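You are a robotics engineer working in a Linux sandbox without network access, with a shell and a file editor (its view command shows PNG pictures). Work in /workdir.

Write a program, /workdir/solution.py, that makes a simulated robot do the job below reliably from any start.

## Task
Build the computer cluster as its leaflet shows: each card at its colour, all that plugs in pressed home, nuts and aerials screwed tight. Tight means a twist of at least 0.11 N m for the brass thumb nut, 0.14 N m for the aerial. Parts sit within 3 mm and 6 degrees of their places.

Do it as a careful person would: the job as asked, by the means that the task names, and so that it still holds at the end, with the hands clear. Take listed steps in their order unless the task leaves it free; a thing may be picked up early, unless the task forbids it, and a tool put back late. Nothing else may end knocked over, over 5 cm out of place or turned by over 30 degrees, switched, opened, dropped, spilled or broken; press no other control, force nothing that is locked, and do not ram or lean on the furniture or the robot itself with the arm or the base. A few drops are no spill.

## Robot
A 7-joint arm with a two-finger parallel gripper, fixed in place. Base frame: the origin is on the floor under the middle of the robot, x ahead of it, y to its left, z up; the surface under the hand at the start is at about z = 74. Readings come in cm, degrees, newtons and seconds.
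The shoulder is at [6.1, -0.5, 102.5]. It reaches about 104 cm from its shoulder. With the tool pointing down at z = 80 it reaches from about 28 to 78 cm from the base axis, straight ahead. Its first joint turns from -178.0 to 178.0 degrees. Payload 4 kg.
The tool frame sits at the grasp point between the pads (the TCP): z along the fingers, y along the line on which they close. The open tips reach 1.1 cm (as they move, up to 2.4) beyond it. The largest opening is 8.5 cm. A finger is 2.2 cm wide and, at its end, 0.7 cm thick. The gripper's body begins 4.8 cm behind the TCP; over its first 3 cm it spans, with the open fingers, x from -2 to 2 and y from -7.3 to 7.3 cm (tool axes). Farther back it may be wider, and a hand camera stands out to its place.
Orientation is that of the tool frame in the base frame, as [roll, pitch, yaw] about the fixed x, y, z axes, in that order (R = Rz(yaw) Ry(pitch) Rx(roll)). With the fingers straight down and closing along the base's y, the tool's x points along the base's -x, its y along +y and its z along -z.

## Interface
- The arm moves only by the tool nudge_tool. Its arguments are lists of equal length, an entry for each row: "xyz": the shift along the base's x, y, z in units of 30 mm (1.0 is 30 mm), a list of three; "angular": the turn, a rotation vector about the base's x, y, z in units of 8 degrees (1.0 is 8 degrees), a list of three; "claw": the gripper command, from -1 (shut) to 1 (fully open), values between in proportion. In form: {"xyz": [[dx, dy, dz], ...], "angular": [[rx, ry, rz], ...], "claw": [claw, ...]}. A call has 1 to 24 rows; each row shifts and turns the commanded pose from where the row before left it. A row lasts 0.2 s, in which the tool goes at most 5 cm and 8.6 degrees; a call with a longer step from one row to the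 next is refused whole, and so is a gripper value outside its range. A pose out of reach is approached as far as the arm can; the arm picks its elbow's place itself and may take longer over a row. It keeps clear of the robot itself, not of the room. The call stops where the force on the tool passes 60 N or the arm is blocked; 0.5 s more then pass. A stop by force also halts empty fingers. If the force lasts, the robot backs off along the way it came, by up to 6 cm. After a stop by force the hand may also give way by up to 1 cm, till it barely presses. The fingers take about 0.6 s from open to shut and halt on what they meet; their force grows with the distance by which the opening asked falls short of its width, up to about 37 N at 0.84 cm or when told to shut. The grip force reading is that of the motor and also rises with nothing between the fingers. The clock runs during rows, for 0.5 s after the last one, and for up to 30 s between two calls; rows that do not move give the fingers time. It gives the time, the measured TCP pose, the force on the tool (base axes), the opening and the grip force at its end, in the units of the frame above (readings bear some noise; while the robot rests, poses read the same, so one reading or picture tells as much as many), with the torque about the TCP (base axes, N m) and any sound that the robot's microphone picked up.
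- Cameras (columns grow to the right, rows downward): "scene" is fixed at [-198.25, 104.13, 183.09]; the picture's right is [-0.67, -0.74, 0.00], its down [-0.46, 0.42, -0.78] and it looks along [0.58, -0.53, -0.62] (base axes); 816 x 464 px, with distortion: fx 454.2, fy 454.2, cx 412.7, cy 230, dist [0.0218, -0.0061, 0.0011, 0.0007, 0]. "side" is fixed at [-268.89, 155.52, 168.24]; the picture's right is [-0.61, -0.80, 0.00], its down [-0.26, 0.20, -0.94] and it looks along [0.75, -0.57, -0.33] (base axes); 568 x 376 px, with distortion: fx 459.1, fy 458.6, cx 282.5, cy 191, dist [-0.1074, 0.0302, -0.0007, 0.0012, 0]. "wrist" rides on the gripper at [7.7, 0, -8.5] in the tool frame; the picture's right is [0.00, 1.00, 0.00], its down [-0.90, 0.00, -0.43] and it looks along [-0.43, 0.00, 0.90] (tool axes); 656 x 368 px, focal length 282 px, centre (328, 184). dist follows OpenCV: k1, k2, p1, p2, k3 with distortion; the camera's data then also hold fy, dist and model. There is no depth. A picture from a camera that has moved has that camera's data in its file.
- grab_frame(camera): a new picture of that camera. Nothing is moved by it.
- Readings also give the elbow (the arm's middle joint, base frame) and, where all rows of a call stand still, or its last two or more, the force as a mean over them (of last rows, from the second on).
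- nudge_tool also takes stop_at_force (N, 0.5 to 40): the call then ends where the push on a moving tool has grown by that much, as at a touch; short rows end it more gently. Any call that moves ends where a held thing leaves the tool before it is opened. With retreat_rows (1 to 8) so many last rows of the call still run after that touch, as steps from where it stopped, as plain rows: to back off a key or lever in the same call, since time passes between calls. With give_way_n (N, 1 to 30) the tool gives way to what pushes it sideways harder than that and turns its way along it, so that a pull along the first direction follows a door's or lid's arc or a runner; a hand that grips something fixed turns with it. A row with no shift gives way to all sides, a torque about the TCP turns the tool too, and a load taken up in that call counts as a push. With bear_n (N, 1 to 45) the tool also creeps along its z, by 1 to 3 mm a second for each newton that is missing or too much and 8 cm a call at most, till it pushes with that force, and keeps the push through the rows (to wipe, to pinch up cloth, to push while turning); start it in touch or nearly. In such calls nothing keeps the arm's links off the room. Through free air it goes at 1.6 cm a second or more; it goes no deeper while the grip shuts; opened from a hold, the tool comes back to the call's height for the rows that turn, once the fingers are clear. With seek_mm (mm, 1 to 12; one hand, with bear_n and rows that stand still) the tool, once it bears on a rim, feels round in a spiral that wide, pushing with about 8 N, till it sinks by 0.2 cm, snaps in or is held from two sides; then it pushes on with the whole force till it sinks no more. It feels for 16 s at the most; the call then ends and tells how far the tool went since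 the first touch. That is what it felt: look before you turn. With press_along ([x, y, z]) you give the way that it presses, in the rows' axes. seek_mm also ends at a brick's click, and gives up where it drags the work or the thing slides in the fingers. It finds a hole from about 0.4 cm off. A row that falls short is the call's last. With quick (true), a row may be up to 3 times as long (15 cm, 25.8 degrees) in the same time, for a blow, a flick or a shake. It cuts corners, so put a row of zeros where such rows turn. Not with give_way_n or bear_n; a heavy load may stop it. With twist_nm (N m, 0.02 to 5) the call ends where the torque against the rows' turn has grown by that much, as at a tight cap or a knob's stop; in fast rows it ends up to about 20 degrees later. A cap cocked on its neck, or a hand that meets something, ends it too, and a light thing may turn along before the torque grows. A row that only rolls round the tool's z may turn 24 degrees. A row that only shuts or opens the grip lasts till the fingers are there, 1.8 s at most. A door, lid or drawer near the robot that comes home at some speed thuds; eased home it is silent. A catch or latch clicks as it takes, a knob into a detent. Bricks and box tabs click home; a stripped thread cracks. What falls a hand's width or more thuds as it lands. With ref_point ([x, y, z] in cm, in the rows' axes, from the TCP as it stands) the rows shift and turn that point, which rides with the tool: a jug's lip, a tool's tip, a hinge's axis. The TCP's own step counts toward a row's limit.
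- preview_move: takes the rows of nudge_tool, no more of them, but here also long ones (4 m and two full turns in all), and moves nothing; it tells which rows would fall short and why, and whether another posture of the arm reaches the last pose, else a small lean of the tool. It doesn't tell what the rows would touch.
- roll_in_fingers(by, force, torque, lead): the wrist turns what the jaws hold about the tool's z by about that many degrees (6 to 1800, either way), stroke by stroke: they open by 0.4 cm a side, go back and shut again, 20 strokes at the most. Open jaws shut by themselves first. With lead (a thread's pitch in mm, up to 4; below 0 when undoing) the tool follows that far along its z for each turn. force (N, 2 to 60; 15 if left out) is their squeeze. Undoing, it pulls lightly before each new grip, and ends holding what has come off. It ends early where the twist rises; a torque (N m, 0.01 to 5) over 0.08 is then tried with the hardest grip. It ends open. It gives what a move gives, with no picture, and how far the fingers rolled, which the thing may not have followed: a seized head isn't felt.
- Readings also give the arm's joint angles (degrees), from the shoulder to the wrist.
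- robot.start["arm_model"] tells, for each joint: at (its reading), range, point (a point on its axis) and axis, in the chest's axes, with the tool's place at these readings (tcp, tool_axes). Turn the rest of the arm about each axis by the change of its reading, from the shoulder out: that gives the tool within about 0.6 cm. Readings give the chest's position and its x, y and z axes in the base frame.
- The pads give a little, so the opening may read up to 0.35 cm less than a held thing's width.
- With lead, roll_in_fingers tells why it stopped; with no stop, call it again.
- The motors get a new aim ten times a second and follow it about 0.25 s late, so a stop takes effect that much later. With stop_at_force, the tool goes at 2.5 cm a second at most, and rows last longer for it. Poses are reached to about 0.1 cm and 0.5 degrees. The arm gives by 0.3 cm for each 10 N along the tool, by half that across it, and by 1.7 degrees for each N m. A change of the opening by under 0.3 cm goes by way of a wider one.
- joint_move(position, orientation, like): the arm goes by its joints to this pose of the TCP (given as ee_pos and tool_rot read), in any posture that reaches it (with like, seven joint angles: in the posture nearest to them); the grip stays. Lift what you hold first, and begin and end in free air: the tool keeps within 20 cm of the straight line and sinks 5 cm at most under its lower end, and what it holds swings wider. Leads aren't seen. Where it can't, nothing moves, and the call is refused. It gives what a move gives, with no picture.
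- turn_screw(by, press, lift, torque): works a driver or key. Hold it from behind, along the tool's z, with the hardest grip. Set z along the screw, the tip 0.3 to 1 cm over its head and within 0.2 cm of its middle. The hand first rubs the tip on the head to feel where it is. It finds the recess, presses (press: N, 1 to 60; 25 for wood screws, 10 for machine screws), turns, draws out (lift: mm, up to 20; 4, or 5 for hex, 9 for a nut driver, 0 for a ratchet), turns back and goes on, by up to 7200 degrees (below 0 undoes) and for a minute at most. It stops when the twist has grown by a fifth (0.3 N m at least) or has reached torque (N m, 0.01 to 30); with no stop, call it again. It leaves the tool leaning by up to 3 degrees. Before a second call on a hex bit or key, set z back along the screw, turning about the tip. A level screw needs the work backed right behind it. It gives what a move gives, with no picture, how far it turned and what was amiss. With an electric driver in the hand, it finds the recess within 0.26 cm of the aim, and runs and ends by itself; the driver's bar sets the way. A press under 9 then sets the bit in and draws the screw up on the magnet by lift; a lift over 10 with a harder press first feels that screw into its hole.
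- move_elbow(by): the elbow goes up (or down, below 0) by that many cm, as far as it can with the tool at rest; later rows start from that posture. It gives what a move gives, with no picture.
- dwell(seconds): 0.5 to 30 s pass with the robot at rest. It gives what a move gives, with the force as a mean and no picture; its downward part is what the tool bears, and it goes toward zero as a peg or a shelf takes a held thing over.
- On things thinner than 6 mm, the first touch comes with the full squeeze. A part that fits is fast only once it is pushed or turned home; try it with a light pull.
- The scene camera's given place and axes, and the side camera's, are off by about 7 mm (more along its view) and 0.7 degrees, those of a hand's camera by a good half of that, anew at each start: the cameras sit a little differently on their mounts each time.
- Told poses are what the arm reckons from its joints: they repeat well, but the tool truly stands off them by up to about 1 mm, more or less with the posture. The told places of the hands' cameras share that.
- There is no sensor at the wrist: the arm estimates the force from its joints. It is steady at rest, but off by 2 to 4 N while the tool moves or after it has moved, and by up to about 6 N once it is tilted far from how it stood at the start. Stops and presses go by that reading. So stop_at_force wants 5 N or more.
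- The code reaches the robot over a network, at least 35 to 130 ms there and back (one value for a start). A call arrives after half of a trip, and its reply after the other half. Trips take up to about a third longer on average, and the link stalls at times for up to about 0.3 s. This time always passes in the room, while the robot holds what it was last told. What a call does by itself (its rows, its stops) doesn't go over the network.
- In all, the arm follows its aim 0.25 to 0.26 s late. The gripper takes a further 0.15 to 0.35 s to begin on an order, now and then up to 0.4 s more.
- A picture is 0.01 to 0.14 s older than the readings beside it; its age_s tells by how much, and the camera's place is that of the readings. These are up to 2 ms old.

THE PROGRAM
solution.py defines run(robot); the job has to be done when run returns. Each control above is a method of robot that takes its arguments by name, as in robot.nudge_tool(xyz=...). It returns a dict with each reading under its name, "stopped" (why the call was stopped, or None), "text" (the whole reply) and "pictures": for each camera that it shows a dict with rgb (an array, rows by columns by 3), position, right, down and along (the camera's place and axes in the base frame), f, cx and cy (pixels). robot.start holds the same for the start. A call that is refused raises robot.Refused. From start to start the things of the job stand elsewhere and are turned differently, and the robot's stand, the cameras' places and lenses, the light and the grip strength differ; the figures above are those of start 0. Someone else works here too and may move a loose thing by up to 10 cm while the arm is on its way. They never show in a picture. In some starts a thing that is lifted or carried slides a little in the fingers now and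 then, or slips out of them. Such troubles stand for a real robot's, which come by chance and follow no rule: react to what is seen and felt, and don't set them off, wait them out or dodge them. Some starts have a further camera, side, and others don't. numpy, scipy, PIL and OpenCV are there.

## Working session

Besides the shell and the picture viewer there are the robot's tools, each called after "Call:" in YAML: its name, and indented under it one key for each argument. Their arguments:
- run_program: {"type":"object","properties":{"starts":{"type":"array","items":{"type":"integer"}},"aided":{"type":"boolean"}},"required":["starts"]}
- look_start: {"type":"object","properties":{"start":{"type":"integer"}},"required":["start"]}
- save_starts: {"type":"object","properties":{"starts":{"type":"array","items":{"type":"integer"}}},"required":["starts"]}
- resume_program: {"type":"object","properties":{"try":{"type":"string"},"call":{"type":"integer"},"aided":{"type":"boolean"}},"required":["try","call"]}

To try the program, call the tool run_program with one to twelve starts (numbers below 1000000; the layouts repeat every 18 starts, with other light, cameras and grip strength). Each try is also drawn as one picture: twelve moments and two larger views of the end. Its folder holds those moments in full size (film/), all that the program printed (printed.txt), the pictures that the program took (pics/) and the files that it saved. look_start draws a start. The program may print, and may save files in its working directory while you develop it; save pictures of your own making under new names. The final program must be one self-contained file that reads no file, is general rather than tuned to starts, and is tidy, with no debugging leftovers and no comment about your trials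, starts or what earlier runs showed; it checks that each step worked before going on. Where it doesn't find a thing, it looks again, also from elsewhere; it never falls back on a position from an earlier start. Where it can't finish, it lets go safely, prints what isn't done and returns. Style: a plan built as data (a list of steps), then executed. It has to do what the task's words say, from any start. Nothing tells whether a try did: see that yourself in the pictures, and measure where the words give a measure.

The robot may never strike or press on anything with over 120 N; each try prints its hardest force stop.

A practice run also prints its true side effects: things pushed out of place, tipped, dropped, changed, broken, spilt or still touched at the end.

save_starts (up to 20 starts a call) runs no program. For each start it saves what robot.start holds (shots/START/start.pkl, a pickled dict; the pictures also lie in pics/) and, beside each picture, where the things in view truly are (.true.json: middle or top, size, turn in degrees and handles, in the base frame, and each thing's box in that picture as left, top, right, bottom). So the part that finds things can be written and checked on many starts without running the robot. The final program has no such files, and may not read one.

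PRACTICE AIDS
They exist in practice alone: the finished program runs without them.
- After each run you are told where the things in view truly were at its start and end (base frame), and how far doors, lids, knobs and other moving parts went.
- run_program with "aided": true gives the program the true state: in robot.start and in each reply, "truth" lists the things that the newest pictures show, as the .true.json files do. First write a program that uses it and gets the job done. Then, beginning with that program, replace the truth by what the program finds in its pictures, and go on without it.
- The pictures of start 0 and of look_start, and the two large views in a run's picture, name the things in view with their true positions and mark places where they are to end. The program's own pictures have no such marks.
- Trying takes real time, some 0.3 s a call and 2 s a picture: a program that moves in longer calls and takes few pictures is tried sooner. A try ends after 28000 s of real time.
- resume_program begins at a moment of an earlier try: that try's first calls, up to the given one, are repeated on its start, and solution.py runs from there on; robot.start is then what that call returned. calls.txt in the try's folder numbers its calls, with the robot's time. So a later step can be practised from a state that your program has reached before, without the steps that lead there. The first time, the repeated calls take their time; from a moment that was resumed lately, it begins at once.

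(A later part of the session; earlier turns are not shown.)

```bash
cd /workdir; cat src/b_models.py src/e_arm.py
```

```text
# ---------------------------------------------------------------- what the things look like

# A paint is a colour as seen from above, and how surely it shows as that.
# The hand's paint only hides what is behind it.
MAT, WOOD, HAND = (120, 140, 145, 0.6), (206, 176, 128, 0.6), (0, 0, 0, -1)
CREAM, WHITE, PAPER = (212, 206, 186, 1), (244, 246, 234, 1), (260, 257, 243, 0.3)
BOARD, BLACK, GRAPHITE = (66, 66, 65, 1), (35, 34, 32, 1), (80, 81, 79, 1)
SILVER, STEEL, FINS = (215, 215, 210, 0.5), (195, 198, 194, 0.3), (140, 136, 133, 0.2)
BRASS, ORANGE, TIN = (204, 165, 62, 0.7), (250, 150, 80, 1), (175, 165, 142, 0.6)
TEAL, PURPLE, LABEL = (72, 180, 170, 1), (136, 96, 172, 1), (165, 155, 130, 0.3)
BORE = (70, 52, 20, 0.4)
CARD_PAINTS = {"red": (235, 92, 78, 1), "yellow": (244, 210, 112, 1),
               "green": (90, 175, 116, 1), "blue": (90, 135, 219, 1)}

TABLE = 74.0
BOARD_TOP = 1.06
CARD_HEIGHT = 8.35
SLOTS = (-4.8, -1.6, 1.6, 4.8)
LABEL_Y, RAIL_Y, RAIL_TOP = -4.3, 3.23, 6.2
POSTS = [(-7.8, -1.4), (7.8, -1.4)]
JACKS = [(-13.26, 7.4), (13.26, 7.4)]
ROUND = 0


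@dataclass(eq=False)
class Kind:
    """A sort of thing. Its first solid is the one to grip; its origin is under its foot."""
    name: str
    shape: Shape
    symmetry: int = 2       # how often it is the same in a turn about z, or ROUND
    jaws: tuple = ()        # its axes along which the fingers may close, the best first
    alike: tuple = ()       # other directions that may point down, with the thing as good as upright
    pockets: tuple = ()     # of a rack: (kind, place) pairs
    strokes: tuple = ()     # (frame, width, height) of patches of lettering or fins that tell up from down
    marks: tuple = ()       # (point, paint, weight) by which to spot it, if not by its shape

    def twins(self, step=15):
        """The turns about z that leave the thing as it is."""
        return [turn(EZ, angle) for angle in range(0, 360, 360 // self.symmetry if self.symmetry else step)]

    @property
    def stands(self):
        """Whether its foot is wide enough to leave it upright on the table."""
        corners = self.shape.corners.reshape(-1, 3)
        return np.ptp(corners[corners[:, 2] < 0.01, :2], axis=0).min() > 0.13 * self.shape.high[2]

    @cached_property
    def rests(self):
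        """The poses in which it can rest on level ground, upright first."""
        if not self.jaws:
            return [pose()]
        planes = ConvexHull(self.shape.corners.reshape(-1, 3)).equations
        weight = self.shape.middle * 0.7 + self.shape.solids[0].corners.mean(0) * 0.3
        downs, rests = [-EZ, *self.alike], [pose()]
        for down, offset in zip(planes[:, :3], planes[:, 3]):
            foot = weight - down * (weight @ down + offset)
            known = max((apply(twin, downs) @ down).max() for twin in self.twins())
            if (planes[:, :3] @ foot + planes[:, 3]).max() < 1e-6 and known < 0.98:
                tip = Rotation.align_vectors(-EZ, down)[0].as_matrix()
                downs.append(down)
                rests.append(pose(-tip @ foot, tip))
        return rests

    def settled(self, at):
        """The rest on the table that is nearest to a pose."""
        up = max((at[:3, :3] @ (rest @ twin)[2, :3] for rest in self.rests for twin in self.twins()), key=EZ.dot)
        at = aligned(at, up, EZ, apply(at, self.shape.middle))
        return raised(at, TABLE - self.shape.lowest(at))


def card_shape(paint):
    return Shape([box(1.6, 5.6, 6.95, CARD_HEIGHT, paint), box(0.16, 6.4, 0.75, 6.95, paint),
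                  box(0.16, 4.0, 0, 0.75, BRASS, y=0.65), box(0.8, 2.6, 2.7, 5.3, FINS, x=0.48),
                  box(0.42, 1.03, 8, CARD_HEIGHT + 0.002, BLACK, y=1.4)])


def chassis_shape():
    solids = [box(29.55, 17.55, 0, BOARD_TOP, BOARD), box(30.3, 18.3, 0.78, 0.89, SILVER)]
    for x in SLOTS:
        solids.append(box(2.22, 0.92, 1, BOARD_TOP + 0.01, LABEL, x, LABEL_Y))
        solids += [box(0.94, 0.75, BOARD_TOP, RAIL_TOP, CREAM, x, y) for y in (-RAIL_Y, RAIL_Y)]
    for place in POSTS:
        solids += [rod(1.1, BOARD_TOP, 9.6, BRASS, *place, sides=6), rod(0.48, 9.6, 11, SILVER, *place)]
    for place in JACKS:
        solids += [rod(1.32, BOARD_TOP, 3, BRASS, *place, sides=6), rod(0.54, 3, 4, SILVER, *place)]
    for width, depth, top, x, y in ((2, 6, 2.6, -10.2, 0), (0.8, 6, 2.6, -13.4, 0),
                                    (0.8, 5.4, 3.2, 10.4, 0), (0.8, 5.4, 3.2, 13.4, 0),
                                    (2.6, 0.6, 1.9, -5.2, -6.9), (1.4, 0.8, 1.9, 5.2, -6.9)):
        solids += pocket(width + 0.03, depth + 0.03, 0.34, BOARD_TOP, top, CREAM, x, y)
    return Shape(solids)


def rack(name, plate, foot, wall_top, pockets, symmetry=2, lean=0):
    """A plate with pockets, given as (kind, x, width, depth); one without a width is a peg."""
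    solids = [plate]
    for _, x, width, depth in pockets:
        solids += (pocket(width, depth, 0.3, 0.35, wall_top, CREAM, x) if width
                   else [rod(depth, 0.35, wall_top, CREAM, x)])
    places = tuple((kind, pose((x, 0, foot)) @ turn(EY, lean)) for kind, x, _, _ in pockets)
    return Kind(name, Shape(solids), symmetry, pockets=places)


POWER = Kind("power module", Shape([box(5, 2.54, 0.72, 2.6, PURPLE), box(4.64, 2.42, 2.6, 3.35, FINS),
                                    box(2.6, 0.6, 0, 0.75, BRASS)]), jaws=(1, 0),
             strokes=((pose(3.35 * EZ), 4.4, 2), (pose((0, -1.21, 3)) @ turn(EX, 90), 4.4, 0.6)))
RADIO = Kind("radio module", Shape([box(3.75, 2.37, 0.77, 2.55, TEAL), box(2.45, 1.53, 2.5, 2.56, TIN),
                                    box(1.4, 0.8, 0, 0.77, BRASS)]), jaws=(1, 0))
FILTER = Kind("dust filter", Shape([box(0.8, 6, 0, 7, ORANGE)]
                                   + [box(0.81, 1.45, 0.6, 5.5, BLACK, y=y) for y in (-1.75, 0, 1.75)]),
              jaws=(0, 1))
FAN = Kind("fan", Shape([box(2, 5.88, 0, 5.92, GRAPHITE)]), jaws=(0, 1), alike=(EY, EZ))
DRIVE = Kind("drive", Shape([box(0.8, 5.4, 0, 7.8, STEEL)]), jaws=(0, 1),
             strokes=((pose((0.4, 0, 5.15)) @ turn(EZ, 90) @ turn(EX, 90), 2.8, 1.7),))
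CARDS = {colour: Kind(f"{colour} card", card_shape(paint), 1, (0, 1))
         for colour, paint in CARD_PAINTS.items()}
BAR = Kind("locking bar", Shape([box(17.37, 1.49, 0, 0.78, SILVER)]
                                + [rod(0.56, -0.002, 0.782, GRAPHITE, x) for x, _ in POSTS]),
           jaws=(1,), alike=(EZ,))
NUT = Kind("thumb nut", Shape([rod(2.2, 0.3, 1.27, BRASS), rod(1.2, 0, 0.3, BRASS),
                               rod(0.58, -0.002, 1.272, BORE)]), ROUND, (0,))
STICK = Kind("boot stick", Shape([box(0.77, 1.53, 0.72, 3.37, WHITE), box(0.28, 0.84, 0, 0.75, STEEL)]),
             jaws=(0, 1))
AERIAL = Kind("aerial", Shape([rod(1.22, 2.5, 8.9, BLACK, top_diameter=0.75), rod(1.26, 0, 2.5, BLACK)]),
              ROUND, (0,))
CHASSIS = Kind("chassis", chassis_shape(), 1)
RECLINED = turn(EX, -30)
LEAFLET = Kind("leaflet", Shape([box(42, 0.2, 0.3, 31, PAPER).placed(RECLINED),
                                 box(11.2, 0.22, 1.4, 8.2, BOARD, x=12.5).placed(RECLINED)]), 1,
               marks=(*((apply(RECLINED, (x, 0, 1.2)), PAPER, 0.14) for x in range(-18, 6, 4)),
                      *(((x, -1, 0), PAPER, -0.06) for x in range(-18, 19, 4)),
                      *((apply(RECLINED, (side * x, 0, z)), PAPER, weight)
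                        for x, weight in ((20, 0.06), (22, -0.06)) for side in (-1, 1) for z in (1.2, 3, 7)),
                      *((apply(RECLINED, (x, 0, z)), PAPER, -0.05) for x in (8, 12, 17) for z in (3, 7))))
GROUND = Shape([box(400, 400, TABLE - 20, TABLE, MAT)])
RACKS = [
    rack("card rack", box(15.6, 8.4, 0, 0.35, CREAM), 0.41, 1.7,
         [(CARDS[colour], x, 0.22, 6.5)
          for colour, x in zip(("yellow", "blue", "red", "green"), (-5.4, -1.8, 1.8, 5.4))], 1, lean=2.6),
    rack("drive rack", box(15.6, 7.6, 0, 0.35, CREAM), 0.4, 1.7,
         [(DRIVE, -5.2, 0.9, 5.5), (DRIVE, -1.2, 0.9, 5.5), (FILTER, 2.8, 0.9, 6.1)], 1),
    rack("stick rack", box(15, 3, 0, 0.35, CREAM), 0.5, 1.25,
         [(STICK, x, 0.3, 0.86) for x in (-5.1, -1.7, 1.7, 5.1)]),
    rack("aerial rack", box(8, 3, 0, 0.35, CREAM), 0.4, 1.3, [(AERIAL, x, 0, 0.45) for x in (-2, 2)]),
    rack("module rack", box(16, 4.4, 0, 0.35, CREAM), 0.45, 1.2,
         [(POWER, -4.2, 2.7, 0.7), (RADIO, 4, 1.5, 0.9)], 1),
]


def finger_tip(opening):
    """How far the finger tips reach beyond the TCP."""
    return np.sqrt(5.749 ** 2 - (opening / 2 - 0.55) ** 2) - 3.3


@lru_cache(maxsize=None)
def hand_shape(opening, whole=True):
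    """The fingers with their links, and if whole also the palm, the wrist and the camera."""
    y, z, wide = opening / 2, finger_tip(opening), 6.4 + 0.11 * opening
    sections = [
        (2.2, [(y, z), (y + 0.7, z), (y + 0.7, z - 3.75), (y, z - 3.75)]),
        (1.6, [(y + 0.6, z - 0.1), (y + 1.2, z - 0.8), (y + 1.55, z - 3.4), (y + 0.6, z - 3.75)]),
        (1.6, [(y + 0.3, z - 3.8), (y + 1.5, z - 3.4), (y + 3.2, z - 4.5), (y + 0.3, z - 5.5)]),
        (3.3, [(y + 0.2, z - 4.4), (y + 0.9, z - 3.9), (y + 1.6, z - 4.3), (2.6, -8.5), (0.6, -8.5)]),
        (2.7, [(y + 1.4, z - 5), (y + 2.9, z - 4.4), (wide, -6.8), (wide, -9.5), (2, -9.5)])]
    solids = [slab(width, np.multiply(section, (side, 1)), HAND)
              for width, section in sections for side in (-1, 1)]
    if whole:
        solids += [box(4, 6, -7.8, -4.8, HAND), box(7.6, 9, -12, -7.8, HAND),
                   box(6.2, 9.6, -12.5, -7.2, HAND, x=6.6), rod(10, -35, -12, HAND)]
    return Shape(solids)

# ---------------------------------------------------------------- moving the arm

WIDEST = 8.5
TOUCH = 8       # N


class Setback(Exception):
    """Something did not work as planned; the step can be tried again."""


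def hand_pose(at, bearing, swing=(0, 0, 0)):
    """Fingers down with the camera on the side of the bearing, then swung by a rotation vector."""
    return moved(turn(EZ, bearing) @ turn(EX, 180), np.r_[at, swing])


def lean_of(tool):
    return np.degrees(np.arccos(np.clip(-tool[2, 2], -1, 1)))


def withdrawn(tool, distance):
    """The tool drawn upward within the plane of its pads."""
    return pose(unit(EZ - tool[:3, 1] * tool[2, 1]) * distance) @ tool


class Arm:
    """The robot's arm and gripper, with their latest readings."""

    def __init__(self, robot):
        self.robot = robot
        self.aperture = WIDEST
        self.latched = False    # a plug was heard to snap home, and not to pop out again
        self.bias = np.zeros(6)     # from the tool's pose as read to its pose as the camera's data tell it
        self.note(robot.start)
        model = robot.start["arm_model"]
        joints = np.array([model["point"][k] for k in (1, 3, 5)] + [model["tcp"]])
        self.upper_arm, self.forearm, self.hand_length = norm(np.diff(joints, axis=0), axis=1)
        shoulder = np.r_[model["point"][0][:2], joints[0, 2]]
        self.shoulder = robot.start["chest position"] + shoulder @ robot.start["chest axes"]

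    def note(self, reply):
        axes = Rotation.from_euler("xyz", reply["tool_rot"], degrees=True).as_matrix()
        self.at = moved(pose(reply["ee_pos"], axes), self.bias)
        self.opening = reply["grip_width"]
        heard = str(reply.get("heard"))
        self.latched = (self.latched or "snap" in heard) and "pop" not in heard
        self.reply = reply
        return reply

    def agree_with(self, view):
        self.bias += 0.25 * step_between(self.at, view.tool)
        self.at = view.tool

    def call(self, control, **arguments):
        try:
            return self.note(getattr(self.robot, control)(**arguments))
        except self.robot.Refused as refusal:
            raise Setback(str(refusal)) from refusal

    @property
    def wound_up(self):
        return abs(self.reply["joint angles"][4]) > 130

    def to_wrist(self, tool):
        return tool[:3, 3] - self.hand_length * tool[:3, 2] - self.shoulder

    def to_elbow(self, wrist):
        """From the shoulder to the elbow at its highest."""
        along = unit(wrist)
        ahead = (self.upper_arm ** 2 - self.forearm ** 2 + wrist @ wrist) / (2 * norm(wrist))
        return along * ahead + unit(EZ - along * along[2]) * np.sqrt(max(self.upper_arm ** 2 - ahead ** 2, 0))

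    def attitude(self, tool):
        """The wrist's roll, and the bearing and swing with which hand_pose gives the tool."""
        swing = unit(np.array([tool[1, 2], -tool[0, 2], 0])) * np.radians(lean_of(tool))
        outward = bearing_of(self.to_wrist(tool))
        roll = (bearing_of(cv2.Rodrigues(-swing)[0] @ tool[:3, 0]) - outward + 180) % 360 - 180
        return roll, outward + roll, swing

    def spans(self, tool):
        """Whether the arm gets there neither stretched, nor upright, nor bent too far."""
        wrist = self.to_wrist(tool)
        if not 27 < norm(wrist) < self.upper_arm + self.forearm - 1.7 or abs(bearing_of(wrist)) > 112:
            return False
        elbow = self.to_elbow(wrist)
        return elbow[:2] @ unit(wrist[:2]) > 7 and unit(wrist - elbow) @ tool[:3, 2] > -0.3

    def reaches(self, tool):
        return self.spans(tool) and abs(self.attitude(tool)[0]) < 160

    def keeps_off_walls(self, tool, centre, target):
        """Whether the hand stays near the shoulder, near the centre of the work, or about as far out as its target."""
        points = apply(tool, [(0, 0, 0), NOMINAL_MOUNT[:3, 3], -EZ * self.hand_length])
        from_shoulder, from_centre = (norm((points - origin)[:, :2], axis=1) for origin in (self.shoulder, centre))
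        return ((from_shoulder < 42) | (from_centre < max(46, norm((target - centre)[:2]) + 5))).all()

    def eased(self, tool):
        """The pose, leaned outward or inward as little as the arm needs to get there."""
        across = unit(np.cross(self.to_wrist(tool), EZ))
        leaned = (moved(tool, np.r_[0, 0, 0, across * np.radians(lean * way)])
                  for lean in range(0, 45, 3) for way in (1, -1))
        return next(filter(self.spans, leaned), tool)

    def line(self, start, end, stride):
        """Poses from start to end, turning the way round that the wrist allows."""
        first, last = (np.r_[tool[:3, 3], np.hstack(self.attitude(tool)[1:])] for tool in (start, end))
        change = last - first
        angle = abs(change[3]) + np.degrees(norm(change[4:]))
        count = int(max(norm(change[:3]) / stride, angle / 8.3)) + 1
        return [hand_pose(p[:3], p[3], p[4:]) for p in np.linspace(first, last, count + 1)]

    def nudge(self, steps=((0,) * 6,), **options):
        steps = np.array(steps, float)
        return self.call("nudge_tool", xyz=(steps[:, :3] / 3).tolist(),
                         angular=(np.degrees(steps[:, 3:]) / 8).tolist(),
                         claw=[float(2 * self.aperture / WIDEST - 1)] * len(steps), **options)

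    def glide(self, *targets, stride=4.0, **options):
        """Goes through the targets in straight lines."""
        path = [self.at]
        for target in targets:
            path += self.line(path[-1], target, stride)[1:]
        steps = [step_between(*pair) for pair in itertools.pairwise(path)]
        for first in range(0, len(steps), 24):
            if self.nudge(steps[first:first + 24], **options)["stopped"]:
                raise Setback(self.reply["stopped"])

    def creep(self, *targets):
        """Goes slowly through the targets, stops at a touch, and corrects what is left over."""
        self.glide(*targets, stride=2, stop_at_force=15)
        for within in (0.1, 0.2):
            distance, angle = apart(self.at, targets[-1])
            if distance > within or angle > 8 * within:
                self.glide(targets[-1], stop_at_force=15)
        if apart(self.at, targets[-1])[0] > 0.4:
            raise Setback("the hand fell short of its pose")

    def touch(self, target):
        """Goes gently toward the target, till it meets something."""
        steps = [step_between(*pair) for pair in itertools.pairwise(self.line(self.at, target, 0.25))]
        self.nudge(steps[:24], stop_at_force=TOUCH)

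    def set_opening(self, width):
        self.aperture = min(width, WIDEST)
        self.nudge()

    def lift_elbow(self):
        sag = (self.shoulder + self.to_elbow(self.to_wrist(self.at)) - self.reply["elbow"])[2]
        if sag > 1.5:
            self.call("move_elbow", by=float(sag))

    def pose_at(self, angles):
        """The tool's pose at the given joint angles."""
        start = self.robot.start
        model, result = start["arm_model"], pose(start["chest position"], np.transpose(start["chest axes"]))
        for point, axis, change in zip(np.array(model["point"]), np.array(model["axis"]), angles - model["at"]):
            result = result @ pose(point) @ turn(axis, change) @ pose(-point)
        return result @ pose(model["tcp"], np.transpose(model["tool_axes"]))

    def unwind(self, toward):
        """Goes by the joints, in short moves, into the plain posture with the hand held high toward a point."""
        plain = np.array([bearing_of(toward - self.shoulder), 18, 0, 65, 0, 97, 0])
        now = np.array(self.reply["joint angles"])
        for angles in np.linspace(now, plain, int(abs(plain - now).max() / 35) + 2)[1:]:
            tool = self.pose_at(angles)
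            with contextlib.suppress(Setback):
                self.call("joint_move", position=tool[:3, 3].tolist(), like=angles.tolist(),
                          orientation=Rotation.from_matrix(tool[:3, :3]).as_euler("xyz", degrees=True).tolist())
```

```bash
cd /workdir/dev; cat L.sh; ./L.sh 021_215 7 8 | cut -c1-230 | head -90
```

```text
#!/bin/bash
# L.sh run from to [grep]
awk "/=== STEP $2 /,/=== STEP $3 /" /workdir/runs/${1/_/_start}/log.txt | grep -E "${4:-.}" | tr -s ' ' | sed -e 's/stopped in row [0-9]*: the force on the tool changed by as mu[a-z ]*/TOUCH /' -e 's/-0\. /0 /g; s/-0\.\]/0]/g; s/\[ /[/g; s/ \]/]/g; s/ c[0-9]* / /; s/\(\.[0-9][0-9]\)[0-9]*/\1/g; s/\b0\.\([0-9]\)/.\1/g; s/None/-/g' | cut -c1-170
 391 p61 === STEP 7 yellow card real 514 cpu 57 mem 281
 391 p61 plan yellow card cost 4.41 w1.6 grip [0. .03 7.4] lean7 roll-34 open2.4 c0.79 | lean7 roll-11 open2.1 c2.20 goal [37.02 44.87]
 395 p62 follow blue card .40 d [.01 .04 0] [-.1 .1 .1] ERR [-.01 -.1 -.03] yaw-0 tilt2/3
 395 p62 follow yellow card .48 d [0 .04 0] [0 -.1 -.5] ERR [-.01 -.04 -.03] yaw-0 tilt2/3
 401 p62 gripped yellow card 1.60 1.59
 407 p64 imprint [0. .6 0.] .55 .55 .30
 407 p64 held yellow card .43 d [.1 .03 .01] [-.1 .6 0] ERR [.09 -.04 .06] yaw-0 tilt1/1
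 407 p64 follow chassis .59 d [.12 -.03 0.] [0 0 0] ERR [.06 -.09 -.06] yaw-0 tilt0/0
 410 p65 imprint [-.04 .9 0.] .55 .55 -.05
 410 p65 held yellow card .44 d [.05 -.06 -.04] [.4 .3 0.] ERR [.06 .01 .04] yaw-0 tilt1/0
 410 p65 follow chassis .59 d [-.12 .07 0.] [0 0 0.] ERR [-.05 -.02 -.06] yaw-0 tilt0/0
 412 p65 before yellow card [-.01 -.01 4.95] ERR [.14 -.02 .07] yaw-0 tilt0/1
 414 p65 seek yellow card [-.02 -.09 4.3] TOUCH - - F [-.2, .5, .8] w 1.59 j7 -13.90 ERR [.06 .02 .11] yaw0 tilt1/2
 415 p65 SETBACK yellow card it did not go in
 427 p66 follow yellow card .52 d [-.12 -.11 0] [.6 .6 .3] ERR [.05 -.13 -.03] yaw0 tilt1/2 [.2 .29 .3 .51 .52 .32 .23 .19 .18]
 430 p66 gripped yellow card 1.59 1.59
 434 p68 imprint [.04 .9 1.] .53 .53 .70
 434 p68 held yellow card .51 d [.14 -.08 .05] [.6 .9 0.] ERR [.01 -.02 -.02] yaw-0 tilt1/1
 434 p68 follow chassis .58 d [-.01 -.05 0.] [0. 0 0.] ERR [-.06 -.06 -.06] yaw-0 tilt0/0
 437 p69 imprint [.08 1.8 2.] .65 .65 .81
 437 p69 held yellow card .49 d [.11 -.01 .05] [0. .9 0] ERR [.08 -.02 -.04] yaw-1 tilt1/1
 437 p69 follow chassis .59 d [.01 .03 0.] [0 0 0] ERR [-.06 -.03 -.06] yaw-0 tilt0/0
 439 p69 before yellow card [-.09 -.06 4.94] ERR [.08 .02 -.04] yaw-0 tilt0/2
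 441 p69 seek yellow card [-.08 -.05 4.09] TOUCH - - F [-.4, .3, .4] w 1.59 j7 -15.80 ERR [.09 -.05 -.09] yaw-0 tilt1/2
 442 p69 SETBACK yellow card it did not go in
 454 p70 follow yellow card .52 d [-.11 -.06 0] [1. 1. -.2] ERR [-.01 -.11 -.03] yaw-0 tilt1/2 [.23 .32 .32 .52 .52 .32 .23 .19 .16]
 456 p70 gripped yellow card 1.59 1.59
 461 p72 imprint [.04 .9 2.] .51 .51 .38
 461 p72 held yellow card .51 d [.12 -.01 .05] [.2 .9 0.] ERR [.04 .04 0.] yaw-0 tilt1/1
 461 p72 follow chassis .60 d [.05 .03 0.] [0. 0 .1] ERR [-.01 0 -.05] yaw0 tilt0/0
 464 p73 imprint [.08 1.8 2.] .62 .62 .74
 464 p73 held yellow card .49 d [.12 -.03 .05] [.2 .9 0] ERR [.08 -.02 -.02] yaw0 tilt1/1
 464 p73 follow chassis .58 d [-.06 -.03 0] [0. 0. 0] ERR [-.07 -.03 -.05] yaw-0 tilt0/0
 465 p73 before yellow card [-.07 -.02 4.86] ERR [.08 .06 -.02] yaw-0 tilt0/2
 467 p73 seek yellow card [.02 .07 4.1] TOUCH - - F [.7, -.2, -.1] w 1.59 j7 -16.70 ERR [.06 .03 -.08] yaw-0 tilt0/2
 468 p73 SETBACK yellow card it did not go in
 481 p74 follow yellow card .53 d [-.24 -.2 0.] [.9 .9 .2] ERR [.04 -.04 -.03] yaw0 tilt1/2 [.28 .3 .52 .53 .34 .33 .24 .16 .16]
 483 p74 gripped yellow card 1.59 1.59
 488 p76 imprint [.04 .9 1.] .53 .53 .68
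 488 p76 held yellow card .44 d [.14 -.04 .05] [.4 .9 0.] ERR [.08 .05 .02] yaw-0 tilt1/1
 488 p76 follow chassis .58 d [.06 .07 .01] [0. 0 0.] ERR [-.01 .04 -.05] yaw-0 tilt0/0
 491 p77 imprint [.08 1.8 2.] .64 .64 .77
 491 p77 held yellow card .45 d [.11 0. .05] [0 .9 0] ERR [.06 .01 .01] yaw-1 tilt1/1
 491 p77 follow chassis .59 d [-.03 -.1 0] [0. 0 0] ERR [-.04 -.05 -.05] yaw-0 tilt0/0
 493 p77 before yellow card [-.1 -.09 4.97] ERR [.07 -.01 0] yaw0 tilt0/2
 495 p77 seek yellow card [-.08 -.08 4.12] TOUCH - - F [-.7, -.3, -.4] w 1.59 j7 -17.70 ERR [.1 .02 -.05] yaw0 tilt1/3
 496 p77 SETBACK yellow card it did not go in
 501 p78 imprint [.08 1.5 2.] .57 .57 .81
 501 p78 held yellow card .37 d [-.04 .04 0] [-.3 -.3 0.] ERR [.06 .06 -.1] yaw-0 tilt5/5
 501 p78 follow card rack .55 d [-.01 .11 0.] [0. 0. .2] 
 505 p79 imprint [.08 1.5 2.] .58 .58 .81
 505 p79 held yellow card .35 d [0. 0. 0.] [0. 0. 0.] ERR [.06 0 -.08] yaw0 tilt3/4
 505 p79 follow card rack .56 d [-.03 -.1 0.] [0. 0. -.1] 
 507 p79 before yellow card [0 -.06 1.99] ERR [.02 .06 -.04] yaw0 tilt3/4
 509 p79 seek yellow card [.01 -.03 .49] TOUCH - - F [1.0, .3, .2] w 1.59 j7 -36.50 ERR [.05 -.01 -.04] yaw0 tilt3/4
 519 p81 inspect chassis .59 at [38.18 43.8 79.45] [0. 0. 1.] d [0. 0 -.03] [0. -.1 0] ERR [-.02 0 -.05] yaw-0 tilt0/0 [.59 .59]
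 555 p90 pocket yellow card .42 d [-.01 .02 0.] [0 -.3 0] ERR [.02 .05 -.33] yaw0 tilt2/8
 555 p90 pocket yellow card .01 d [0 0. 0.] [0 0. 0.] ERR [2.58 -2.53 -.33] yaw0 tilt3/8
 555 p90 pocket yellow card .01 d [-.01 .01 0.] [0 1.1 -.1] ERR [5.19 -5.1 -.34] yaw0 tilt4/8
 555 p90 pocket yellow card .00 d [.02 .03 0] [0 -.1 .1] ERR [7.72 -7.59 -.34] yaw0 tilt3/8
 555 p90 pocket green card .02 d [0 0 0.] [0. 0 .1] ERR [-5.12 4.98 -.03] yaw0 tilt3/3
 555 p90 pocket green card .00 d [-.01 .01 0.] [0 1. -.1] ERR [-2.51 2.4 -.04] yaw0 tilt4/3
 555 p90 pocket green card .40 d [.02 .03 0] [0 -.2 .1] ERR [.02 -.08 -.04] yaw0 tilt2/3
 555 p90 pocket blue card .53 d [0 0 0.] [0. .1 .1] ERR [-.02 -.13 -.03] yaw0 tilt3/3
 555 p90 pocket blue card .00 d [-.01 0. 0.] [0 1.1 -.1] ERR [2.58 -2.71 -.04] yaw0 tilt4/3
 555 p90 pocket boot stick .43 d [.01 .02 0] [0 0. .1] ERR [0. -.09 -.02] yaw0 tilt0/0
 555 p90 pocket boot stick .43 d [.01 .02 0] [0 -.4 0.] ERR [0 -.1 -.02] yaw0 tilt0/0
 555 p90 pocket boot stick .42 d [.01 .03 0] [0 -.5 0.] ERR [-.02 -.11 -.02] yaw0 tilt0/0
 555 p90 pocket boot stick .45 d [0. .01 0] [0 -.6 0.] ERR [.1 -.11 -.02] yaw0 tilt1/0
 555 p90 pocket boot stick .43 d [.01 .02 0] [0 0. .1] ERR [0. -.09 -.02] yaw0 tilt0/0
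 555 p90 pocket boot stick .43 d [.01 .02 0] [0 -.4 0.] ERR [0 -.1 -.02] yaw0 tilt0/0
 555 p90 pocket boot stick .42 d [.01 .03 0] [0 -.5 0.] ERR [-.02 -.11 -.02] yaw0 tilt0/0
 555 p90 pocket boot stick .44 d [.01 .02 0] [0 -.4 0.] ERR [0 -.1 -.02] yaw0 tilt0/0
 555 p90 pocket boot stick .42 d [.01 .03 0] [0 -.5 0.] ERR [-.02 -.11 -.02] yaw0 tilt0/0
 555 p90 pocket boot stick .43 d [.01 .03 0] [0 -.5 0.] ERR [-.02 -.11 -.02] yaw0 tilt0/0
 555 p90 pocket aerial .66 d [-.03 .05 0] [0 .8 0.] 
 555 p90 pocket aerial .68 d [0. .07 0] [-.1 .4 .1] 
 555 p90 pocket aerial .66 d [-.04 .02 0] [-.1 .8 .1] 
 555 p90 spot locking bar .52 at [9.93 45.25 74.38] [0. 0. 1.] d [0. 0. 0.] [0. 0. 0.] ERR [.03 -.15 -.02] yaw0 tilt0/0
 555 p90 spot thumb nut .48 at [32.75 21.66 74.63] [0 0 1.] d [0. 0. 0.] [0. 0. 0.] 
 555 p90 spot thumb nut .47 at [20.05 34.25 74.63] [0. 0 1.] d [0. 0. 0.] [0. 0. 0.] 
 555 p90 plan yellow card cost 4.11 w1.6 grip [0. .03 7.4] lean7 roll-34 open2.4 c0.49 | lean7 roll-11 open2.1 c2.20 goal [37.05 44.93]
 561 p91 follow blue card .37 d [0 0. 0] [0 .2 0] ERR [-.01 -.13 -.03] yaw0 tilt3/3
 561 p91 follow yellow card .39 d [.01 .09 0] [-.1 .6 -.4] ERR [.12 .08 -.33] yaw-0 tilt3/8
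 568 p91 gripped yellow card 1.60 1.59
 574 p93 imprint [0. -.9 2.] .50 .50 .09
 574 p93 held yellow card .30 d [-.12 0 -.01] [0 -.9 0] ERR [.15 .13 -.22] yaw-0 tilt1/7
 574 p93 follow chassis .60 d [-.04 -.01 0.] [0 0 0.] ERR [-.06 -.01 -.05] yaw-0 tilt0/0
 577 p94 imprint [.04 -.3 1.] .48 .48 .43
 577 p94 held yellow card .34 d [.08 0 .05] [0 .6 0.] ERR [.18 .16 -.24] yaw-0 tilt0/6
```

```bash
cd /workdir; cat src/h_scout.py; cat build.py; cat dev/hooks.py
```

```text
# ---------------------------------------------------------------- getting about and looking

CRUISE = TABLE + 11.5       # the least height at which the hand and its load travel
SURVEY = (                  # (azimuth, radius) of a spot, and the camera's (roll, distance, lean)
    [((azimuth, 62), (150, 43, 18)) for azimuth in (10, 40, 70)]
    + [((azimuth, 68), (80, 34, -10)) for azimuth in (65, 38, 10)]
    + [((azimuth, 42), (0, 38, 0)) for azimuth in (15, 48, 80)])
SEARCHES = (                # from what distance to look round a place, else the survey's shift; the least resemblance
    (30, -7, 1.5 * SEEN), (None, 0, 1.5 * SEEN), (21, 7, SEEN), (None, 14, 0.75 * SEEN))
CALIBRATION = [(-145, 28, -10), (-90, 28, 25), (0, 28, -15), (90, 28, -20), (145, 28, 15)]


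def viewpoint(target, bearing, distance, lean):
    """The tool pose from which the camera sees the target clear of the fingers."""
    sight = turn(EY, -15) @ pose(-EZ * distance)
    return hand_pose(target, bearing) @ turn(EY, -lean) @ pose(sight[:3, 3] - NOMINAL_MOUNT[:3, 3])


class Scout:
    """Takes the hand safely over the bench, and finds things with its camera."""

    def __init__(self, arm, scene):
        self.arm, self.scene = arm, scene

    def moving_bodies(self, tool):
        """The hand with its load; an empty one also as it is when it has opened."""
        loads = [(part.kind.shape, tool @ part.place) for part in self.scene.held_by(self.arm)]
        return [(hand_shape(round(self.arm.opening, 1)), tool)] + (loads or [(hand_shape(WIDEST), tool)])

    def above(self, tool, level):
        lowest = min(shape.lowest(at) for shape, at in self.moving_bodies(tool))
        return raised(tool, max(0, level - lowest))

    def room(self, tool, limit):
        """The gap, up to the limit, between the hand with its load and the other things."""
        others = self.scene.bodies(self.arm)
        return min(clearance(shape, at, others, limit) for shape, at in self.moving_bodies(tool))

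    def is_free(self, tool, margin=1.5):
        return self.room(tool, margin) >= margin

    def cruise(self, target):
        """Goes over the target by the lowest free way, opening an empty hand, and tells whether it got there."""
        arm = self.arm
        for level in CRUISE + np.arange(0, 20, 1.5):
            ends = [arm.eased(self.above(tool, level)) for tool in (arm.at, target)]
            path = [arm.eased(tool) for tool in arm.line(*ends, 3.5)]
            if all(map(self.is_free, path)):
                break
        rise = arm.line(arm.at, self.above(arm.at, level), 2.5)
        if apart(arm.at, rise[-1])[0] > 0.3:
            arm.glide(*map(arm.eased, rise[1:]))
        arm.lift_elbow()
        if not self.scene.held_by(arm):
            arm.aperture = WIDEST
        arm.glide(*path[1:])
        if arm.opening < arm.aperture - 0.3:
            arm.nudge()
        return np.less(apart(arm.at, path[-1]), (1.5, 6)).all()

    def travel(self, target):
        """Goes over the target, by way of the plain posture if the arm is wound up."""
        if self.arm.wound_up or not self.cruise(target):
            debug("unwind", self.arm.reply["joint angles"], target[:3, 3])
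            self.arm.glide(self.arm.eased(self.above(self.arm.at, CRUISE + 10)))
            self.arm.unwind(self.arm.at[:3, 3] if self.scene.chassis.missing else self.scene.chassis.middle)
            debug("unwound", self.arm.reply["joint angles"])
            if not self.cruise(target):
                raise Setback("the arm did not get there")

    def look(self, tool=None):
        if tool is not None:
            self.travel(tool)
        picture = self.arm.robot.grab_frame(camera="wrist")["pictures"]["wrist"]
        view = View(picture, self.arm.opening, self.scene.lens)
        self.arm.agree_with(view)
        return view

    def look_at(self, target, roll, distance, lean):
        return self.look(viewpoint(target, bearing_of(target - self.arm.shoulder) + roll, distance, lean))

    def survey(self, shift=0):
        """Views of the whole table, from places that are turned by the shift (degrees)."""
        base = pose([*self.arm.shoulder[:2], TABLE])
        return [self.look_at(apply(base @ turn(EZ, azimuth + shift), EX * radius), *camera)
                for (azimuth, radius), camera in SURVEY]

    def look_round(self, thing, distance, count):
        """Views of a thing's place from several sides that leave it in sight."""
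        arm, others = self.arm, self.scene.bodies(thing, self.arm)
        target = thing.middle
        options, centre = [], self.scene.chassis.middle
        for bearing, lean, more in itertools.product(range(0, 360, 20), (-15, 0, 15, 30), (0, 5)):
            tool = viewpoint(target, bearing, distance + more, lean)
            if (arm.reaches(tool) and norm(tool[:2, 3]) > 26 and arm.keeps_off_walls(tool, centre, target)
                    and self.above(tool, CRUISE)[2, 3] < tool[2, 3] + 1 and self.is_free(tool, 2)):
                sight = np.linspace(target, (tool @ NOMINAL_MOUNT)[:3, 3], 40)
                room = min(shape.distance(apply(inverse(at), sight[4:]), 2) for shape, at in [(GROUND, pose()), *others])
                options.append((tool, unit(sight[-1] - target), room - more / 15))
        views, sights = [], []
        for _ in range(min(count, len(options))):
            roll = arm.attitude(arm.at)[0]
            merits = [merit - abs(arm.attitude(tool)[0] - roll) / 150 - abs(sight[2] - 0.88)
                      + 4 * min([0.65] + [norm(sight - taken) for taken in sights])
                      for tool, sight, merit in options]
            tool, sight, _ = options.pop(int(np.argmax(merits)))
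            sights.append(sight)
            with contextlib.suppress(Setback):
                views.append(self.look(tool))
        return views

    def take_stock(self):
        """Finds the chassis, calibrates the camera on it, finds all else, and gives the slots' colours."""
        scene = self.scene
        views = self.survey()
        scene.balance_colours(views)
        for shift in (12, 24, None):
            if scene.find_chassis(views, self.arm.shoulder):
                break
            if shift is None:
                raise Setback("the chassis was not found")
            views += self.survey(shift)
        close = [self.look_at(apply(scene.chassis.at, 2 * EZ), *camera) for camera in CALIBRATION]
        scene.calibrate(views + close)
        views += close
        debug("lens", step_between(pose(), scene.lens.offset))
        for shift in (8, -8, None):
            if self.spot_fixtures(views) or shift is None:
                break
            views += self.survey(shift)
        self.spot_parts(views)
        scene.first_clear_spots = scene.clear_spots
        return scene.read_labels(views)

    def take_stock_again(self):
        """Finds the chassis and the loose parts anew, as any of them may have been moved."""
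        scene = self.scene
        self.locate(scene.chassis)
        views = self.survey()
        for part in scene.parts:
            if part.holder is None or part.holder in scene.racks:
                part.place, part.holder, part.missing, part.quality = part.at, None, True, 0
        self.spot_parts(views)

    def spot_fixtures(self, views):
        """Notes the leaflet and the racks, and tells whether all of them are known."""
        scene = self.scene
        return all([self.spot(scene.leaflet, views, 36, 1.4 * SEEN)]
                   + [self.spot(holder, views, 48, 1.4 * SEEN) for holder in scene.racks])

    def spot_parts(self, views):
        scene, centre = self.scene, self.scene.chassis.middle[:2]
        scene.fill_racks(views)
        for part in scene.parts:
            self.spot(part, views, 52, (1.4 if part.imprint else 0.7) * SEEN)
        scene.clear_spots = TableMap(views, scene.bodies(), centre - 45, centre + 45).clear_spots()

    def spot(self, thing, views, span, least):
        """Notes a missing thing where the views show it best round the chassis, and tells whether it is known."""
        for score, at in self.scene.sightings(thing, views, self.scene.chassis.middle, span)[:1] if thing.missing else ():
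            if score > least:
                thing.put(at)
            debug("spot", thing, score, at)
        return not thing.missing

    def inspect(self, thing, least=SEEN):
        """Looks closely at and round a thing's supposed place, and tells whether it is there."""
        scene, size = self.scene, thing.kind.shape.radius
        views = self.look_round(thing, 20 + 0.5 * size, 3 if thing.imprint and not thing.holder else 2)
        if not views:
            return False
        if thing.holder:
            return scene.follow(thing, views)
        supposed = [thing.at] + [at for _, at in scene.sightings(thing, views, thing.middle, size + 10)[:1]]
        found = [(0, thing.at)]
        for at, (slack, trust) in itertools.product(supposed, ((ON_TABLE, 1), (ANYHOW, ASKEW))):
            thing.put(at)
            seen = scene.refit(thing, views, slack)
            if seen and scene.may_lie(thing, seen[1]) and (
                    slack is ON_TABLE or clearance(thing.kind.shape, seen[1], scene.bodies(thing)) < 0.4):
                found.append((trust * seen[0], seen[1]))
        score, at = max(found, key=lambda entry: entry[0])
        debug("inspect", thing, score, at, np.array([entry[0] for entry in found[1:]]))
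        thing.put(at)
        thing.quality = score
        if thing.kind.strokes:
            scene.tell_top_from_foot(thing, views)
        return score > least

    def locate(self, thing):
        """Makes sure of a thing's pose: where it was, else near there, else anywhere on the table."""
        scene = self.scene
        if not thing.missing and self.inspect(thing):
            return
        last = thing.at
        for distance, shift, least in SEARCHES:
            thing.place, thing.holder, thing.missing, thing.quality = last, None, True, 0
            if distance and last is not None:
                views, centre, span = self.look_round(thing, distance, 6), thing.middle, distance - 5
            else:
                views, centre, span = self.survey(shift), scene.chassis.middle, 60
            scene.fill_racks(views)
            if not thing.missing and self.inspect(thing):
                return
            thing.place, thing.holder, thing.missing, tried = last, None, True, []
            for score, at in scene.sightings(thing, views, centre, span):
                if score > 0.6 * least and len(tried) < 3 and all(norm(at[:2, 3] - spot) > 5 for spot in tried):
                    tried.append(at[:2, 3])
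                    thing.put(at)
                    if self.inspect(thing, least):
                        return
                    thing.missing = True
        thing.place, thing.holder, thing.missing, thing.blanks = last, None, True, ()
        raise Setback(f"the {thing.kind.name} was not found")
import os,sys,glob,re
src='\n'.join(open(f).read() for f in sorted(glob.glob('/workdir/src/*.py')))
if sys.argv[1:2]==['final']:
    src=''.join(l for l in src.splitlines(True) if not l.lstrip().startswith('debug('))
else:
    a=sys.argv[1:]; src+=''.join('\n%s=%s'%(k,os.environ.get(k,v)) for k,v in (('LAST',99),('SKIP',0),('DROP',0),('FAKE',0)))+'\nRESUME=%r\n'%((a[0],int(a[1]),int(a[2])) if a else None,)+open('/workdir/dev/hooks.py').read()
    if a: print([l for l in open('/workdir/runs/%s/log.txt'%a[0]) if '=== STEP %s '%a[1] in l])
compile(src,'solution.py','exec'); open('/workdir/solution.py','w').write(src); print(len(src.splitlines()),'lines')
# development hooks: logging, saving views and states
import pickle,time,os,resource
np.set_printoptions(suppress=True,linewidth=200,precision=2)
DEV=dict(truth=[],calls=0,pics=0,t=0,log=open('log.txt','w'),t0=time.time())
TN={'chassis':'cluster chassis','fan':'cluster fan','drive':'storage drive','thumb nut':'brass thumb nut',**{c+' card':c+' computer card' for c in CARDS}}
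class Proxy:
    def __init__(s,r): s._r=r; s.start=r.start; s.Refused=r.Refused
    def __getattr__(s,n):
        f=getattr(s._r,n)
        def g(**kw):
            if n=='nudge_tool' and DEV.get('drop') is not None:
                k=DEV['drop']; m=len(kw['claw']); DEV['drop']-=m
                if k<m or 'stop_at_force' in kw:
                    k=min(k,m-1); DEV['drop']=None; c=min(1,2*(DEV['w']+1.5)/8.5-1); Z=[[0,0,0]]*3
                    f(xyz=(kw['xyz']+Z)[:k+4][:24],angular=(kw['angular']+Z)[:k+4][:24],claw=([-1]*k+[c]*4)[:24]); DEV['calls']+=2
                    d=dict(f(xyz=Z[:1],angular=Z[:1],claw=[-1])); d['stopped']='DROPPED'; DEV['w']=d['grip_width']; log('DROPPED',d['ee_pos']); return d
            d=f(**kw); DEV['calls']+=1
            if 'truth' in d: DEV['truth']=d['truth']
            if n=='grab_frame':
                p=dict(d['pictures']['wrist']); p['rgb']=cv2.imencode('.png',p['rgb'])[1]
                with open('views.pkl','ab') as o: pickle.dump(dict(p=p,w=DEV.get('w',8.5),truth=d.get('truth'),call=DEV['calls'],state=state(DEV['b']) if 'b' in DEV else None),o)
                DEV['pics']+=1
            elif 'time_s' in d:
                DEV['t']=d['time_s']; DEV['w']=d['grip_width']
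                if (d.get('heard') or d['stopped']) and 'bear_n' not in kw and n!='roll_in_fingers' and (d.get('heard') or kw.get('stop_at_force')!=TOUCH): log('  !',n,d.get('heard'),(d['stopped'] or '')[:60],d['ee_pos'],d['contact_force'],d['grip_width'])
            return d
        return g
PLAN=make_plan(dict(zip(CARDS, SLOTS)))
def things(b): s=b.scene; return [s.chassis,s.leaflet,*s.racks,*s.parts]
def state(b,full=False):
    T=things(b); H=T+[b.arm]
    return dict(clear=b.scene.clear_spots if full else None,lens=(b.scene.lens.offset,b.scene.lens.gain),arm=b.arm.at,aperture=b.arm.aperture,things=[{**{k:v for k,v in vars(t).items() if k not in('kind','holder','imprint')},'imprint':bool(t.imprint) or None,'holder':None if t.holder is None else H.index(t.holder)} for t in T])
def restore(b,st):
    T=things(b); H=T+[b.arm]; b.scene.lens.offset,b.scene.lens.gain=st['lens']; b.arm.aperture=st['aperture']; b.scene.first_clear_spots=b.scene.clear_spots=st.get('clear')
    for t,d in zip(T,st['things']): vars(t).update(d); t.holder=None if d['holder'] is None else H[d['holder']]
def log(*a): print('%4d p%d c%d'%(DEV['t'],DEV['pics']-1,DEV['calls']),*[('%.2f'%x if isinstance(x,float) else x) for x in a],file=DEV['log'],flush=True)
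def terr(th,at):
    k=th.kind; m=apply(at,(0,0,5.6) if k is CHASSIS else k.shape.middle); L=[t for t in DEV['truth'] if t['name']==TN.get(k.name,k.name)]
    if not L: return ''
    t=min(L,key=lambda t:norm(m-t['centre'])); return 'ERR %s yaw%.0f tilt%.0f/%d'%(m-t['centre'],(bearing_of(at[:3,0])-t['yaw']+90)%180-90,np.degrees(np.arccos(min(1,at[2,2]))),t['tilt'])
def debug(tag,*a):
    if tag=='step':
        if a[0]>=LAST: raise Setback('enough')
        DEV['b']=a[1]; pickle.dump(state(a[1],True),open('state%d.pkl'%a[0],'wb')); log('=== STEP',a[0],PLAN[a[0]].kind.name if a[0]<len(PLAN) else '','real %d cpu %d mem %d'%(time.time()-DEV['t0'],time.process_time(),resource.getrusage(0).ru_maxrss/1024))
    elif tag in('follow','pocket','spot','inspect','held','confirm'):
        th,score,at=a[:3]
        if at is None: return log(tag,th.kind.name,'hidden')
        d=step_between(th.at if th.place is not None else at,at); R=th.holder.at[:3,:3] if th.holder else np.eye(3)
        log(tag,th.kind.name,float(score),*(['at',apply(at,th.kind.shape.middle),at[2,:3]] if tag in('spot','inspect') else []),'d',d[:3]@R,np.round(np.degrees(d[3:]@R),1),terr(th,at),*a[3:])
    elif tag=='plan':
        c=a[1]; log(tag,a[0].kind.name,c and 'ROUGH '*c[1].grip.rough+'cost %.2f w%.1f grip %s '%(c[0],c[1].grip.width,apply(c[1].grip.tool,EZ*finger_tip(c[1].grip.width)))+' | '.join('lean%.0f roll%.0f open%.1f c%.2f'%(lean_of(s.tool),DEV['b'].arm.attitude(s.tool)[0],s.opening,s.cost) for s in c[1:]),*a[2:])
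    elif tag=='imprinted':
        if DROP and id(a[0]) not in DEV:
            DEV[id(a[0])]=1; rng=DEV.setdefault('rng',np.random.default_rng(int(abs(DEV['b'].arm.at[0,3])*1000)))
            if rng.random()<DROP: DEV['drop']=int(rng.integers(2,22))
        if FAKE and id(a[0]) not in DEV:
            DEV[id(a[0])]=1; arm=DEV['b'].arm; rng=DEV.setdefault('rng',np.random.default_rng(int(arm.at[0,3]*100))); w=arm.opening; at0=arm.at
            z,ang=rng.uniform(.2,.3 if a[0].kind in(BAR,NUT) else .6),rng.uniform(-6,6); P=pose(EZ*rng.uniform(0,2)); S=P@pose(EZ*z)@turn(EY,ang)@inverse(P)
            arm.set_opening(w+.6); arm.creep(at0@inverse(S)); arm.set_opening(0); S=inverse(arm.at)@at0
            log('FAKE',a[0].kind.name,z,ang,step_between(a[0].place,S@a[0].place)[:3]); pickle.dump(S,open('fake%d.pkl'%(DEV['pics']-1),'wb'))
            arm.glide(raised(arm.at,3),stride=.8); g=arm.glide
            def once(*a,**k): del arm.glide
            arm.glide=once
    elif tag=='before': log(tag,a[0].kind.name,step_between(a[1],a[0].at)[:3],terr(a[0],a[0].at))
    elif tag in('seek','roll'):
        r=a[2]
        if DEV.get('last') is r: return
        DEV['last']=r; log(tag,a[0].kind.name,a[1],(r['stopped'] or '')[:60].replace('stopped in row 1: ',''),r.get('heard'),r.get('the tool went since the first touch',r.get('fingers rolled')),'F',r['contact_force'],'w',r['grip_width'],'j7',r['joint angles'][6],terr(a[0],a[0].at))
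    else: log(tag,*[x.kind.name if isinstance(x,Thing) else x for x in a])
_run=run
def run(robot):
    try:
        if not RESUME: return _run(Proxy(robot))
        b=Builder(Proxy(robot),PLAN); restore(b,pickle.load(open('/workdir/runs/%s/state%d.pkl'%RESUME[:2],'rb')))
        for n in range(RESUME[1],RESUME[2]):
            debug('step',n,b)
            if n==0: b.bring_within_reach(PLAN)
            try: b.carry_out(PLAN[n])
            except Setback as e: print('FAILED',n,e); break
        else: debug('step',RESUME[2],b)
        b.stand_clear()
    finally: log('end real %d'%(time.time()-DEV['t0']))

if os.environ.get('SKIP') or SKIP:
    ATTEMPTS=SKIP; _co=Builder.carry_out
    def co(self,step):
        if step.kind is STICK and not any(p.kind in CARDS.values() and abs(p.place[0,3]-step.seat[0])<1 for p in self.scene.held_by(self.scene.chassis)): return
        if step.kind is NUT and not any(p.kind is BAR for p in self.scene.held_by(self.scene.chassis)): return
        try: _co(self,step)
        except Setback as e: print('SKIPPED',e); log('SKIPPED',e); self.put_aside()
    Builder.carry_out=co

if DROP: Builder.tighten=lambda *a:None
if DROP:
    import builtins
    def print(*a,**k):
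        if 'file' in k or 'SKIP' in str(a[0]): builtins.print(*a,**k)
```

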